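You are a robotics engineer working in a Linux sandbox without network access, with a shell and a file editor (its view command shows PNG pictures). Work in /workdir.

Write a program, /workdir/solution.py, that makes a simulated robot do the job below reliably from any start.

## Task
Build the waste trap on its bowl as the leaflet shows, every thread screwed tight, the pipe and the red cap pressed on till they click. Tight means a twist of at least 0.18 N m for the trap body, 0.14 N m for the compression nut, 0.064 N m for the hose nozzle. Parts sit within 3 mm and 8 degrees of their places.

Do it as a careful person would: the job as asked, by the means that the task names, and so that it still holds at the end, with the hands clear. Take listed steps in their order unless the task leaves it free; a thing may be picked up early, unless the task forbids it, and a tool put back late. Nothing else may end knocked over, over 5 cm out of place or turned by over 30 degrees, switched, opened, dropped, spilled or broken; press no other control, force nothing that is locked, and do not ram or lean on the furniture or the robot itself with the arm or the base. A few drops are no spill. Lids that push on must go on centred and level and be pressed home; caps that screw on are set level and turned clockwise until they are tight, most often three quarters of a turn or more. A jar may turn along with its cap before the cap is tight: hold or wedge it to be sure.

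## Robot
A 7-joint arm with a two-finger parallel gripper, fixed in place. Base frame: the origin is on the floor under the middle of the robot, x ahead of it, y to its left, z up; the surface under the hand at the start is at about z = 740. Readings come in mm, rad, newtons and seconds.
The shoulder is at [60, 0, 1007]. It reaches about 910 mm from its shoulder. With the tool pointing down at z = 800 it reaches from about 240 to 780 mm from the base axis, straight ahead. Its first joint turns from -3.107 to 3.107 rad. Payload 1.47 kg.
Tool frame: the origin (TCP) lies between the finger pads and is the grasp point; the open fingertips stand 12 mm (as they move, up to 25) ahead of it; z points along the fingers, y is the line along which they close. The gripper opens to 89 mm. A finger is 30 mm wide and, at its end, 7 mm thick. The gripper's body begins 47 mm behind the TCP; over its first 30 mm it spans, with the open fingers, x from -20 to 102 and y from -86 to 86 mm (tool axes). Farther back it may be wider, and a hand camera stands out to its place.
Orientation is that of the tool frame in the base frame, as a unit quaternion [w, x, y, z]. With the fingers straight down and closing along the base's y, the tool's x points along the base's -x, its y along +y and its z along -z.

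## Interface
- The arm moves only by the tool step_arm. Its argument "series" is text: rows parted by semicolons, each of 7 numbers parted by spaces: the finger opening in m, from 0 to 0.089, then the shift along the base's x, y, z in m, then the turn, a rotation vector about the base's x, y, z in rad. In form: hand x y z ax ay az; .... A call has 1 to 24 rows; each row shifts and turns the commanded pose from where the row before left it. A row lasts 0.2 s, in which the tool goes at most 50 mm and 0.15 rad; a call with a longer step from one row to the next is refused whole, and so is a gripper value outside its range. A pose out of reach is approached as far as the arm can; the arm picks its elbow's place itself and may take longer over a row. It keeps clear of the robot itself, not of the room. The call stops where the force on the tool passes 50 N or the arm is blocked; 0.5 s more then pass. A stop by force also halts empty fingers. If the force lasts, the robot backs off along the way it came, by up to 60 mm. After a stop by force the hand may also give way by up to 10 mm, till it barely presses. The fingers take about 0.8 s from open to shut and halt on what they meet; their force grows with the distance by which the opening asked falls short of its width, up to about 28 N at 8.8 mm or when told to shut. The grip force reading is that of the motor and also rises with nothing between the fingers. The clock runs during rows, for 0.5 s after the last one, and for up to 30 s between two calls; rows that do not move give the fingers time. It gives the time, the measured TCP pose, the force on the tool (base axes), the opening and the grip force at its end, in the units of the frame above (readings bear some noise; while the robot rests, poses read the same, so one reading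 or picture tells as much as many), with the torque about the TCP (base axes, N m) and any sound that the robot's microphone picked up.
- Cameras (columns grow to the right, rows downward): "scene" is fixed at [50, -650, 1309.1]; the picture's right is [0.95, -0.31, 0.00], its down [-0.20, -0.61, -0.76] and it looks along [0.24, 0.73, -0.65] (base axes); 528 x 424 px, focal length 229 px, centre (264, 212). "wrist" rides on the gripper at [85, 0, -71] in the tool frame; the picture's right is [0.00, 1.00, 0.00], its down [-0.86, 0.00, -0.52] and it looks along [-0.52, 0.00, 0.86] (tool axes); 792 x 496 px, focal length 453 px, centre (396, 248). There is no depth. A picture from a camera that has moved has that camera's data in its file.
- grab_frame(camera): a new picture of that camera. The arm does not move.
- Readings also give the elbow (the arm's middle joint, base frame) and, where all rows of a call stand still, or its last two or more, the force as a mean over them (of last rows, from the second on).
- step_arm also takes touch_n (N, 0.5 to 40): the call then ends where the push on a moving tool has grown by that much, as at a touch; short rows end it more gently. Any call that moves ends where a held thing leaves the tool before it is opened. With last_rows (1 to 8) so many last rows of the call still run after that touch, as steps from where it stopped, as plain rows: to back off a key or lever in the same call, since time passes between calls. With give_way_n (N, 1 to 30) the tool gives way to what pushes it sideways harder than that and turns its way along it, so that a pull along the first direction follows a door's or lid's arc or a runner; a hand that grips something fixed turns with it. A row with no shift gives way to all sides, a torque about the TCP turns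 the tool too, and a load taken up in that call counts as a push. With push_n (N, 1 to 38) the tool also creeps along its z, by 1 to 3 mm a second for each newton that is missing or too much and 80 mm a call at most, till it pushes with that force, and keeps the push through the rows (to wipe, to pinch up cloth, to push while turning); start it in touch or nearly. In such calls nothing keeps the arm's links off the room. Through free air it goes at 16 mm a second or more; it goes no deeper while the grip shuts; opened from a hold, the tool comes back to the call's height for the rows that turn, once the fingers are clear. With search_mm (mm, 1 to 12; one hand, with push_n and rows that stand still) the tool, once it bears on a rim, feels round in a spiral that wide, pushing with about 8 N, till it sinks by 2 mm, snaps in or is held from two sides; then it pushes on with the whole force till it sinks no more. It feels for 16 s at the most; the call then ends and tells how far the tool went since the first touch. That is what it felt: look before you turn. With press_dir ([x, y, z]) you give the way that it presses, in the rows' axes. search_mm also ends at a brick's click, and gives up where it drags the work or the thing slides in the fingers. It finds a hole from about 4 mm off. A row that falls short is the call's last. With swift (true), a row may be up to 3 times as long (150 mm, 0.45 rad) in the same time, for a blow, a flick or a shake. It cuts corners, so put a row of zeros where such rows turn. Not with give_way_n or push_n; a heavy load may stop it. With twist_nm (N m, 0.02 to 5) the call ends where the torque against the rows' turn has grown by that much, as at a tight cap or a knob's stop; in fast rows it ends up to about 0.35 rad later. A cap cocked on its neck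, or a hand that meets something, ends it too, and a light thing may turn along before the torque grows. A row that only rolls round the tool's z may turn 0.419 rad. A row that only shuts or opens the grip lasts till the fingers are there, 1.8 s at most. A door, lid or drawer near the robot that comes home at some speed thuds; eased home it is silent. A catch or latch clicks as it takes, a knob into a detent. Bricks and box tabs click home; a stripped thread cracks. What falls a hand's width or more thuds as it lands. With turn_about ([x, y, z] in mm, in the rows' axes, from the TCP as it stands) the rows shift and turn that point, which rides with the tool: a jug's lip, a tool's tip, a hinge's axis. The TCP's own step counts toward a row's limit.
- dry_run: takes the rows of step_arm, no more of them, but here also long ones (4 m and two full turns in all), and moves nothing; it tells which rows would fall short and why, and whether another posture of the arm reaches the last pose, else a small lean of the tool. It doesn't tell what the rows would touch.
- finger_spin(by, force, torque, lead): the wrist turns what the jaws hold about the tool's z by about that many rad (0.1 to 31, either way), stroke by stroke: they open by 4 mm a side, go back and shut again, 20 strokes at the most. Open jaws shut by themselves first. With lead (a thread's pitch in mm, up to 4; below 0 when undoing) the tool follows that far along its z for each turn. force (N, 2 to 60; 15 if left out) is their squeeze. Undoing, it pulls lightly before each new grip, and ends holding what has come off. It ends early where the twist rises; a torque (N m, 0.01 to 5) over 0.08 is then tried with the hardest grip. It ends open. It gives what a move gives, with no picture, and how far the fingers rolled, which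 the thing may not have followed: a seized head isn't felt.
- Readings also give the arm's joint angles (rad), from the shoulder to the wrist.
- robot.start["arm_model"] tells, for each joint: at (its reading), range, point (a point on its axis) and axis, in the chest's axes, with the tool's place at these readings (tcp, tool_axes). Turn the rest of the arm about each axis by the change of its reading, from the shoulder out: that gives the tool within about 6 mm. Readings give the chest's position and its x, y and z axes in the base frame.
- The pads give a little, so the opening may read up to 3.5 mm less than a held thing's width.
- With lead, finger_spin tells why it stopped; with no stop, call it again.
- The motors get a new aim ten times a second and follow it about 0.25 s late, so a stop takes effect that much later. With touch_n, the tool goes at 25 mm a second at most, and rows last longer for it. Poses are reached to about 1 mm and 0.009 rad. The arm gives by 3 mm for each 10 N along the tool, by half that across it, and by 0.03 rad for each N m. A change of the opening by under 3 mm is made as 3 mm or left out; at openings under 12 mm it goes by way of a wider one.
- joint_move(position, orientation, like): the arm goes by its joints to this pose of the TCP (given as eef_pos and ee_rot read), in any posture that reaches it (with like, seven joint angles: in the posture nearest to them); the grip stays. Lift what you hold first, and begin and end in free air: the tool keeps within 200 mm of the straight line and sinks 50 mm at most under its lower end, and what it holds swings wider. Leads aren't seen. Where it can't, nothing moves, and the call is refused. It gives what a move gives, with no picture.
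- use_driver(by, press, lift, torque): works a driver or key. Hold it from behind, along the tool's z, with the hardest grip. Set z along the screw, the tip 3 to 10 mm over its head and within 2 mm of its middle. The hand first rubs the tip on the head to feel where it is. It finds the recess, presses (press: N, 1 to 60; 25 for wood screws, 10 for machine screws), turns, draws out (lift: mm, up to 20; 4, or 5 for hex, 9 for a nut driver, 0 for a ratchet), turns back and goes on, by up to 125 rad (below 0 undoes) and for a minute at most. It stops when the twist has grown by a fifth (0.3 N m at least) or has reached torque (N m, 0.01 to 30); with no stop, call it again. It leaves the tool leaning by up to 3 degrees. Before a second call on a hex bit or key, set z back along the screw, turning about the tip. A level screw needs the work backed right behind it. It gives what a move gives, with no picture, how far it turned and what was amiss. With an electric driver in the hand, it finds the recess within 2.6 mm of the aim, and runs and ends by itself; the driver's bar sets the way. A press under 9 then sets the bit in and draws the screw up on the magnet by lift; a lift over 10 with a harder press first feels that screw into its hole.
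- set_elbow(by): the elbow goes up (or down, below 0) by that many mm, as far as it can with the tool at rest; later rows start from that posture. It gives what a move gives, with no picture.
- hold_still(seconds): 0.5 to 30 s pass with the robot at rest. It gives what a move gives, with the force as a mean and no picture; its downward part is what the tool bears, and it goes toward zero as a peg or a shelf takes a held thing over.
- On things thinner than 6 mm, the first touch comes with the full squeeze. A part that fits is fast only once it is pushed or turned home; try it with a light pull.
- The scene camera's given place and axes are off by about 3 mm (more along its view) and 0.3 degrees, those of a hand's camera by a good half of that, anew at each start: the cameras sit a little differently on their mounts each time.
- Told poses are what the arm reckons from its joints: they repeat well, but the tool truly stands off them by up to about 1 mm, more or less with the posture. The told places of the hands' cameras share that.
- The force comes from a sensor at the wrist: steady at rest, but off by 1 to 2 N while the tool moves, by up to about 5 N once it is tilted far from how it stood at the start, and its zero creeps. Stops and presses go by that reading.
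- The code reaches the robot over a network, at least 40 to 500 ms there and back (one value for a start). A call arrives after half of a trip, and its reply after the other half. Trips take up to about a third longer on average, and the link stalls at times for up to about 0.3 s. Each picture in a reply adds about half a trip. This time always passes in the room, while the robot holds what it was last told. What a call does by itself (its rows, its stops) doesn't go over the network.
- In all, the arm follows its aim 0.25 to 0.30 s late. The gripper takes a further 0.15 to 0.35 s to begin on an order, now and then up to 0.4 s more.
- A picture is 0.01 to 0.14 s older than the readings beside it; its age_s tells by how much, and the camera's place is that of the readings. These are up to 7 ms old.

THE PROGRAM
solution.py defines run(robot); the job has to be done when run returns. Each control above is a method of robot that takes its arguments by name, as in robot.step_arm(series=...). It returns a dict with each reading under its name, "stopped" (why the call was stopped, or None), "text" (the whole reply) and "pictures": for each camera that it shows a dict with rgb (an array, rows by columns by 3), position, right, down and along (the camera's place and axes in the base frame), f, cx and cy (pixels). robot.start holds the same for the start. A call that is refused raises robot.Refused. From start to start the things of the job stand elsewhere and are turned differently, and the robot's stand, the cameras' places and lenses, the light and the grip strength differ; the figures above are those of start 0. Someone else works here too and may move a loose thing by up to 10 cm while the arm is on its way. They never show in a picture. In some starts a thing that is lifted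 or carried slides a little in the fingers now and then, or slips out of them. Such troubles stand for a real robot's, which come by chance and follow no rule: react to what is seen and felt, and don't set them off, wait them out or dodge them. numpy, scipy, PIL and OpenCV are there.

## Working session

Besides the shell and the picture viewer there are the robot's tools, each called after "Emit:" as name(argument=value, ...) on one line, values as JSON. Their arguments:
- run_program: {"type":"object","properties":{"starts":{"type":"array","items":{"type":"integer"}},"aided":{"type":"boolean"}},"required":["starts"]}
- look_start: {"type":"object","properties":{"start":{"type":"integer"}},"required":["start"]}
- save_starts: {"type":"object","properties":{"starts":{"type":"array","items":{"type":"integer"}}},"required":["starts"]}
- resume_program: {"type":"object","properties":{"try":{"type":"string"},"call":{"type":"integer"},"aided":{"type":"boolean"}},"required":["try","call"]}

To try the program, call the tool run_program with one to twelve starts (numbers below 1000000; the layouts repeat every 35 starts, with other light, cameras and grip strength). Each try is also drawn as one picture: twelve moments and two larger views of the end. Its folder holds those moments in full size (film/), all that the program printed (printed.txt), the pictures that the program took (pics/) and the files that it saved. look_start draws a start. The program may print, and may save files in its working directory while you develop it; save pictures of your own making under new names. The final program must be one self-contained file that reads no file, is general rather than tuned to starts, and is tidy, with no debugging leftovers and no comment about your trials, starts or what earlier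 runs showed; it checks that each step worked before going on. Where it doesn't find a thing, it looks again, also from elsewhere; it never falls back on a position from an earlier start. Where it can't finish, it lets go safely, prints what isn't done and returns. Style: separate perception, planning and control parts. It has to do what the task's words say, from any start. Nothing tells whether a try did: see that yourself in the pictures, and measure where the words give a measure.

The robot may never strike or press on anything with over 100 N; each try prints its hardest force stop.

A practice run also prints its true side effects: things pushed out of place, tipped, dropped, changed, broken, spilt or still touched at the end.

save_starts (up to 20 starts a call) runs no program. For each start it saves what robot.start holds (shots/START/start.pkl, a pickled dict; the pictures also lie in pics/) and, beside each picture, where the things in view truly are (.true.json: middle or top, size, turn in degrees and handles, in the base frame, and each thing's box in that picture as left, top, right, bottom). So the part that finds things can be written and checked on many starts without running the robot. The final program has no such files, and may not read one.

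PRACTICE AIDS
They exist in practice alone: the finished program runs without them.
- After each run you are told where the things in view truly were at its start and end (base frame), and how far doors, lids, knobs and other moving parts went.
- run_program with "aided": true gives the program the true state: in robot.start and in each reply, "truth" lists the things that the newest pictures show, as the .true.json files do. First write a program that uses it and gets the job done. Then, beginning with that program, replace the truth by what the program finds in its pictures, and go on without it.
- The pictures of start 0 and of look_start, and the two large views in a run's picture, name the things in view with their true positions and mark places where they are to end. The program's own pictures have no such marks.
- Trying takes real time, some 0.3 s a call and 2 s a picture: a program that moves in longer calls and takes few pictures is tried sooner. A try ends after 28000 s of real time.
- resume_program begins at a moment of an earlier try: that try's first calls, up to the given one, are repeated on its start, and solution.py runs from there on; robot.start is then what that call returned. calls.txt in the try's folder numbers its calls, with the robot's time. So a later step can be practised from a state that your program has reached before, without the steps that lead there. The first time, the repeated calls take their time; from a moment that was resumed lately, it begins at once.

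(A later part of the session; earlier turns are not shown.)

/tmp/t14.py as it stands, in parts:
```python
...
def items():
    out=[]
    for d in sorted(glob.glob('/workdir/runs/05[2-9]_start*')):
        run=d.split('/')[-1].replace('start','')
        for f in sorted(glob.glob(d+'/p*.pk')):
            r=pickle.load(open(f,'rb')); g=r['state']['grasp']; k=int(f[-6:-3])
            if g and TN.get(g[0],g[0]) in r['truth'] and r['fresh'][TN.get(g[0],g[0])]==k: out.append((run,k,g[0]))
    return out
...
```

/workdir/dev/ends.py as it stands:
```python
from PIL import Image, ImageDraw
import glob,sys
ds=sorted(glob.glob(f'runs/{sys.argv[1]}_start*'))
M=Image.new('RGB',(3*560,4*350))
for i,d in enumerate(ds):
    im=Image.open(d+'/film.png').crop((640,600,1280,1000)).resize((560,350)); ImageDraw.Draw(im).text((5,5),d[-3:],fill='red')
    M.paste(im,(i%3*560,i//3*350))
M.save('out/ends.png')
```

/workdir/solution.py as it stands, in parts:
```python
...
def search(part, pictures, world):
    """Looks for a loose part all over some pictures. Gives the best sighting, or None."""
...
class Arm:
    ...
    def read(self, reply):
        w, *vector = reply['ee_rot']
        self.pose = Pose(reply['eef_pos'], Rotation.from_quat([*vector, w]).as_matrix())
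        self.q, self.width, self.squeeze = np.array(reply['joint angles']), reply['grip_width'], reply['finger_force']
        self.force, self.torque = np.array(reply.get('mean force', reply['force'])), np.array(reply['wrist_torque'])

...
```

```bash
cd /workdir; python3 dev/ends.py 091; cmp solution.py dev/cand_089.py && cmp solution.py runs/091_start389/solution.py && echo "same file as tried"; python3 - <<'E'
import ast,re,collections,glob
s=open('/workdir/solution.py').read(); t=ast.parse(s)
words=collections.Counter(re.findall(r'[A-Za-z_]\w*',s))
print('defined once, never used:',[n.name for n in ast.walk(t) if isinstance(n,(ast.FunctionDef,ast.ClassDef)) and words[n.name]==1 and not n.name.startswith('__')],
      [x.id for n in ast.walk(t) if isinstance(n,ast.Assign) for x in n.targets if isinstance(x,ast.Name) and words[x.id]==1])
print('leftovers:',[l.strip()[:110] for l in s.splitlines() if re.search(r'\b(debug|TODO|trial|earlier run|truth|pickle|imwrite|imread|open\(|np\.save|np\.load)',l,re.I)])
print('prints:',[l.strip()[:90] for l in s.splitlines() if 'print(' in l])
C=collections.defaultdict(list)
for d in sorted(glob.glob('/workdir/runs/089_*')+glob.glob('/workdir/runs/09[01]_*')):
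    for l in open(d+'/printed.txt'):
        if l.strip(): C[l.split(': ',1)[-1].strip()].append(d[-3:])
for k,v in C.items(): print(len(v),'times in',len(set(v)),'tries:',k,sorted(set(v)) if len(v)<30 else '')
E
```

```text
same file as tried
defined once, never used: [] []
leftovers: []
prints: ["print('Not done: ' + ', '.join(left) + '.' if left else 'The trap is built.')", "print(f'{part.name}: {setback}')", 'print(setback)', 'print(setback)']
5 times in 5 tries: it is no longer where it was ['355', '356', '360', '367', '372']
35 times in 35 tries: The trap is built. 
14 times in 10 tries: it has left the fingers ['357', '359', '360', '362', '363', '368', '369', '378', '380', '385']
3 times in 3 tries: it has shifted in the fingers ['357', '369', '376']
1 times in 1 tries: it does not go on ['362']
2 times in 2 tries: it does not face as it should ['363', '374']
4 times in 3 tries: the fingers missed it ['363', '369', '372']
1 times in 1 tries: the trap is out of reach in this grasp ['384']
1 times in 1 tries: a move was refused (it found no way there; nothing moved) ['385']
1 times in 1 tries: it does not sit as it should ['388']
```

View /workdir/out/ends.png

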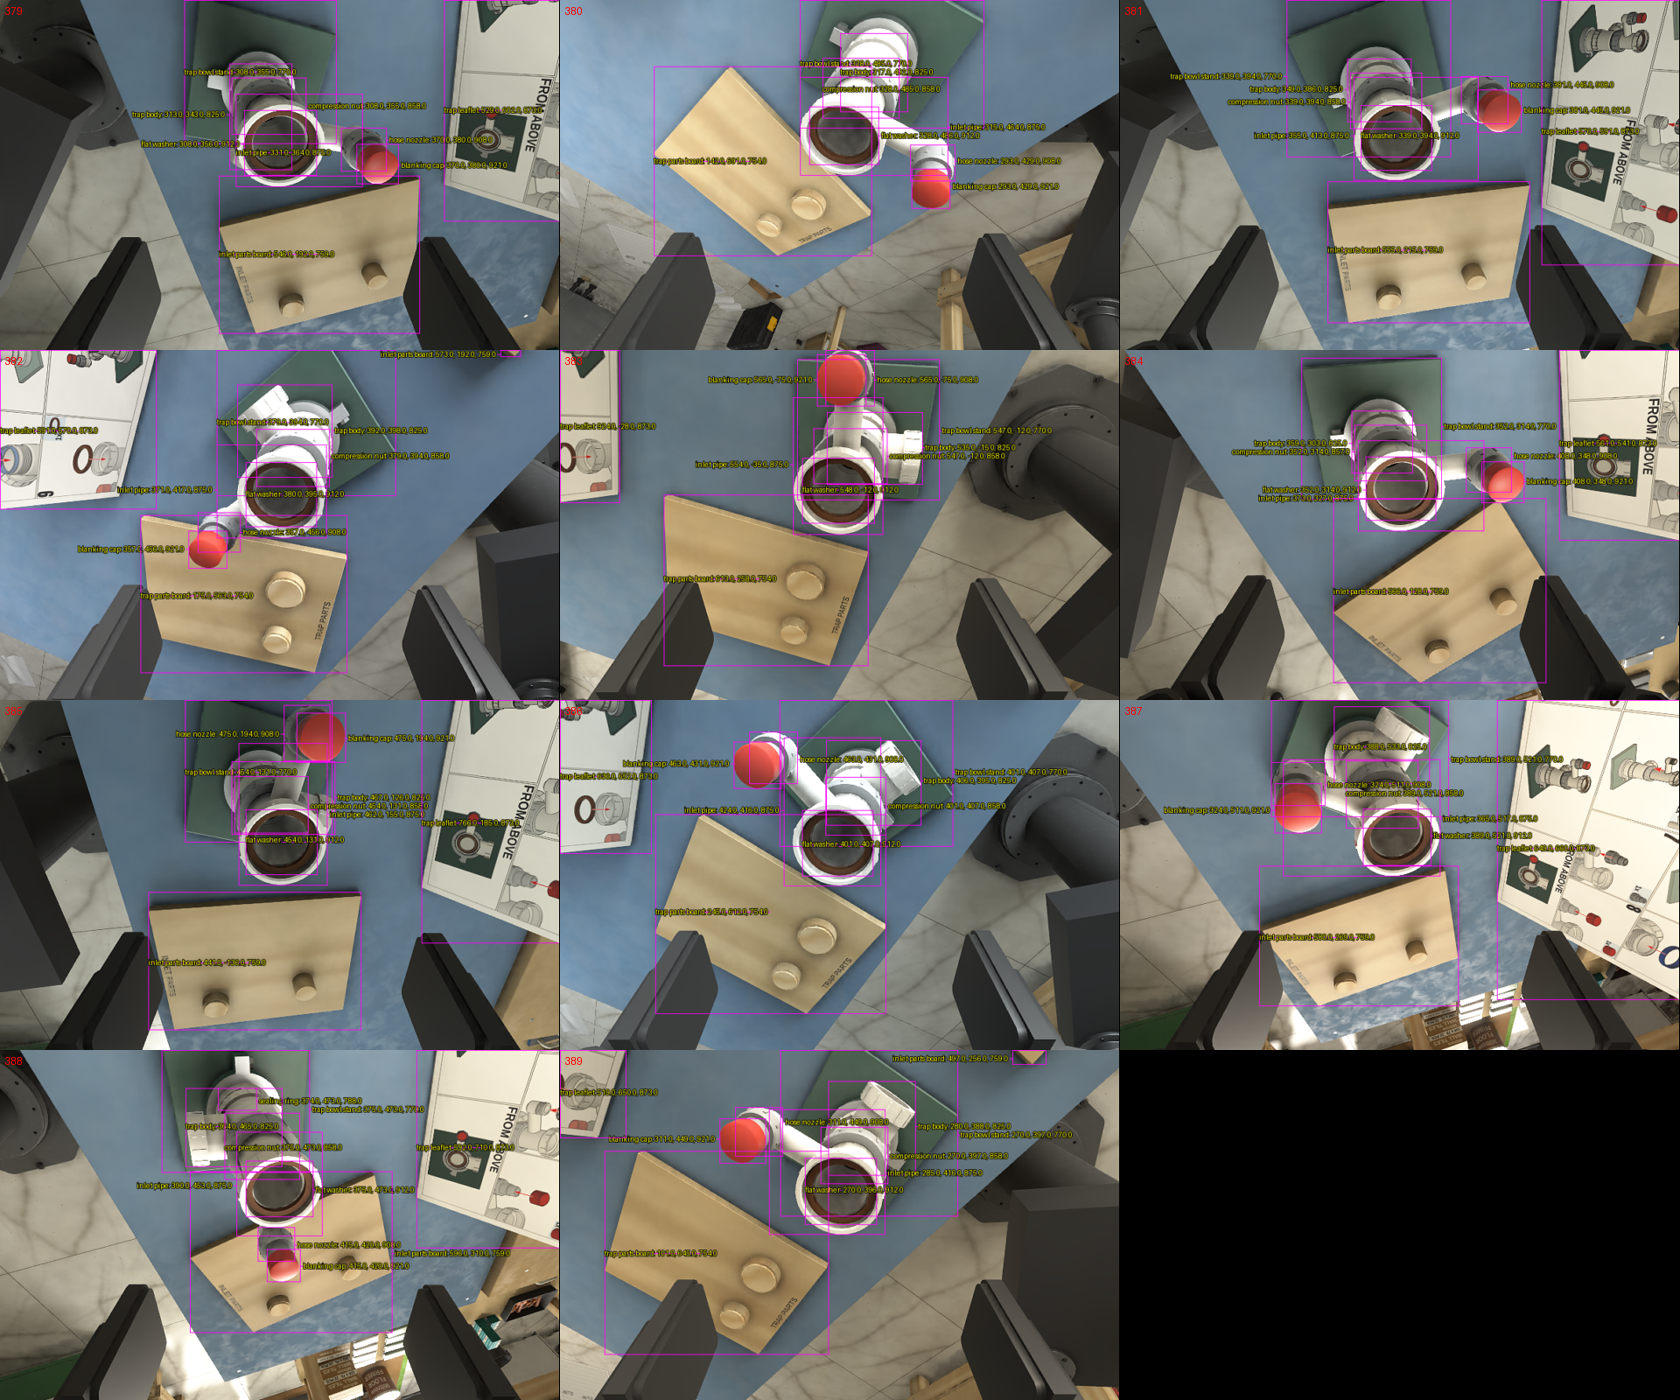

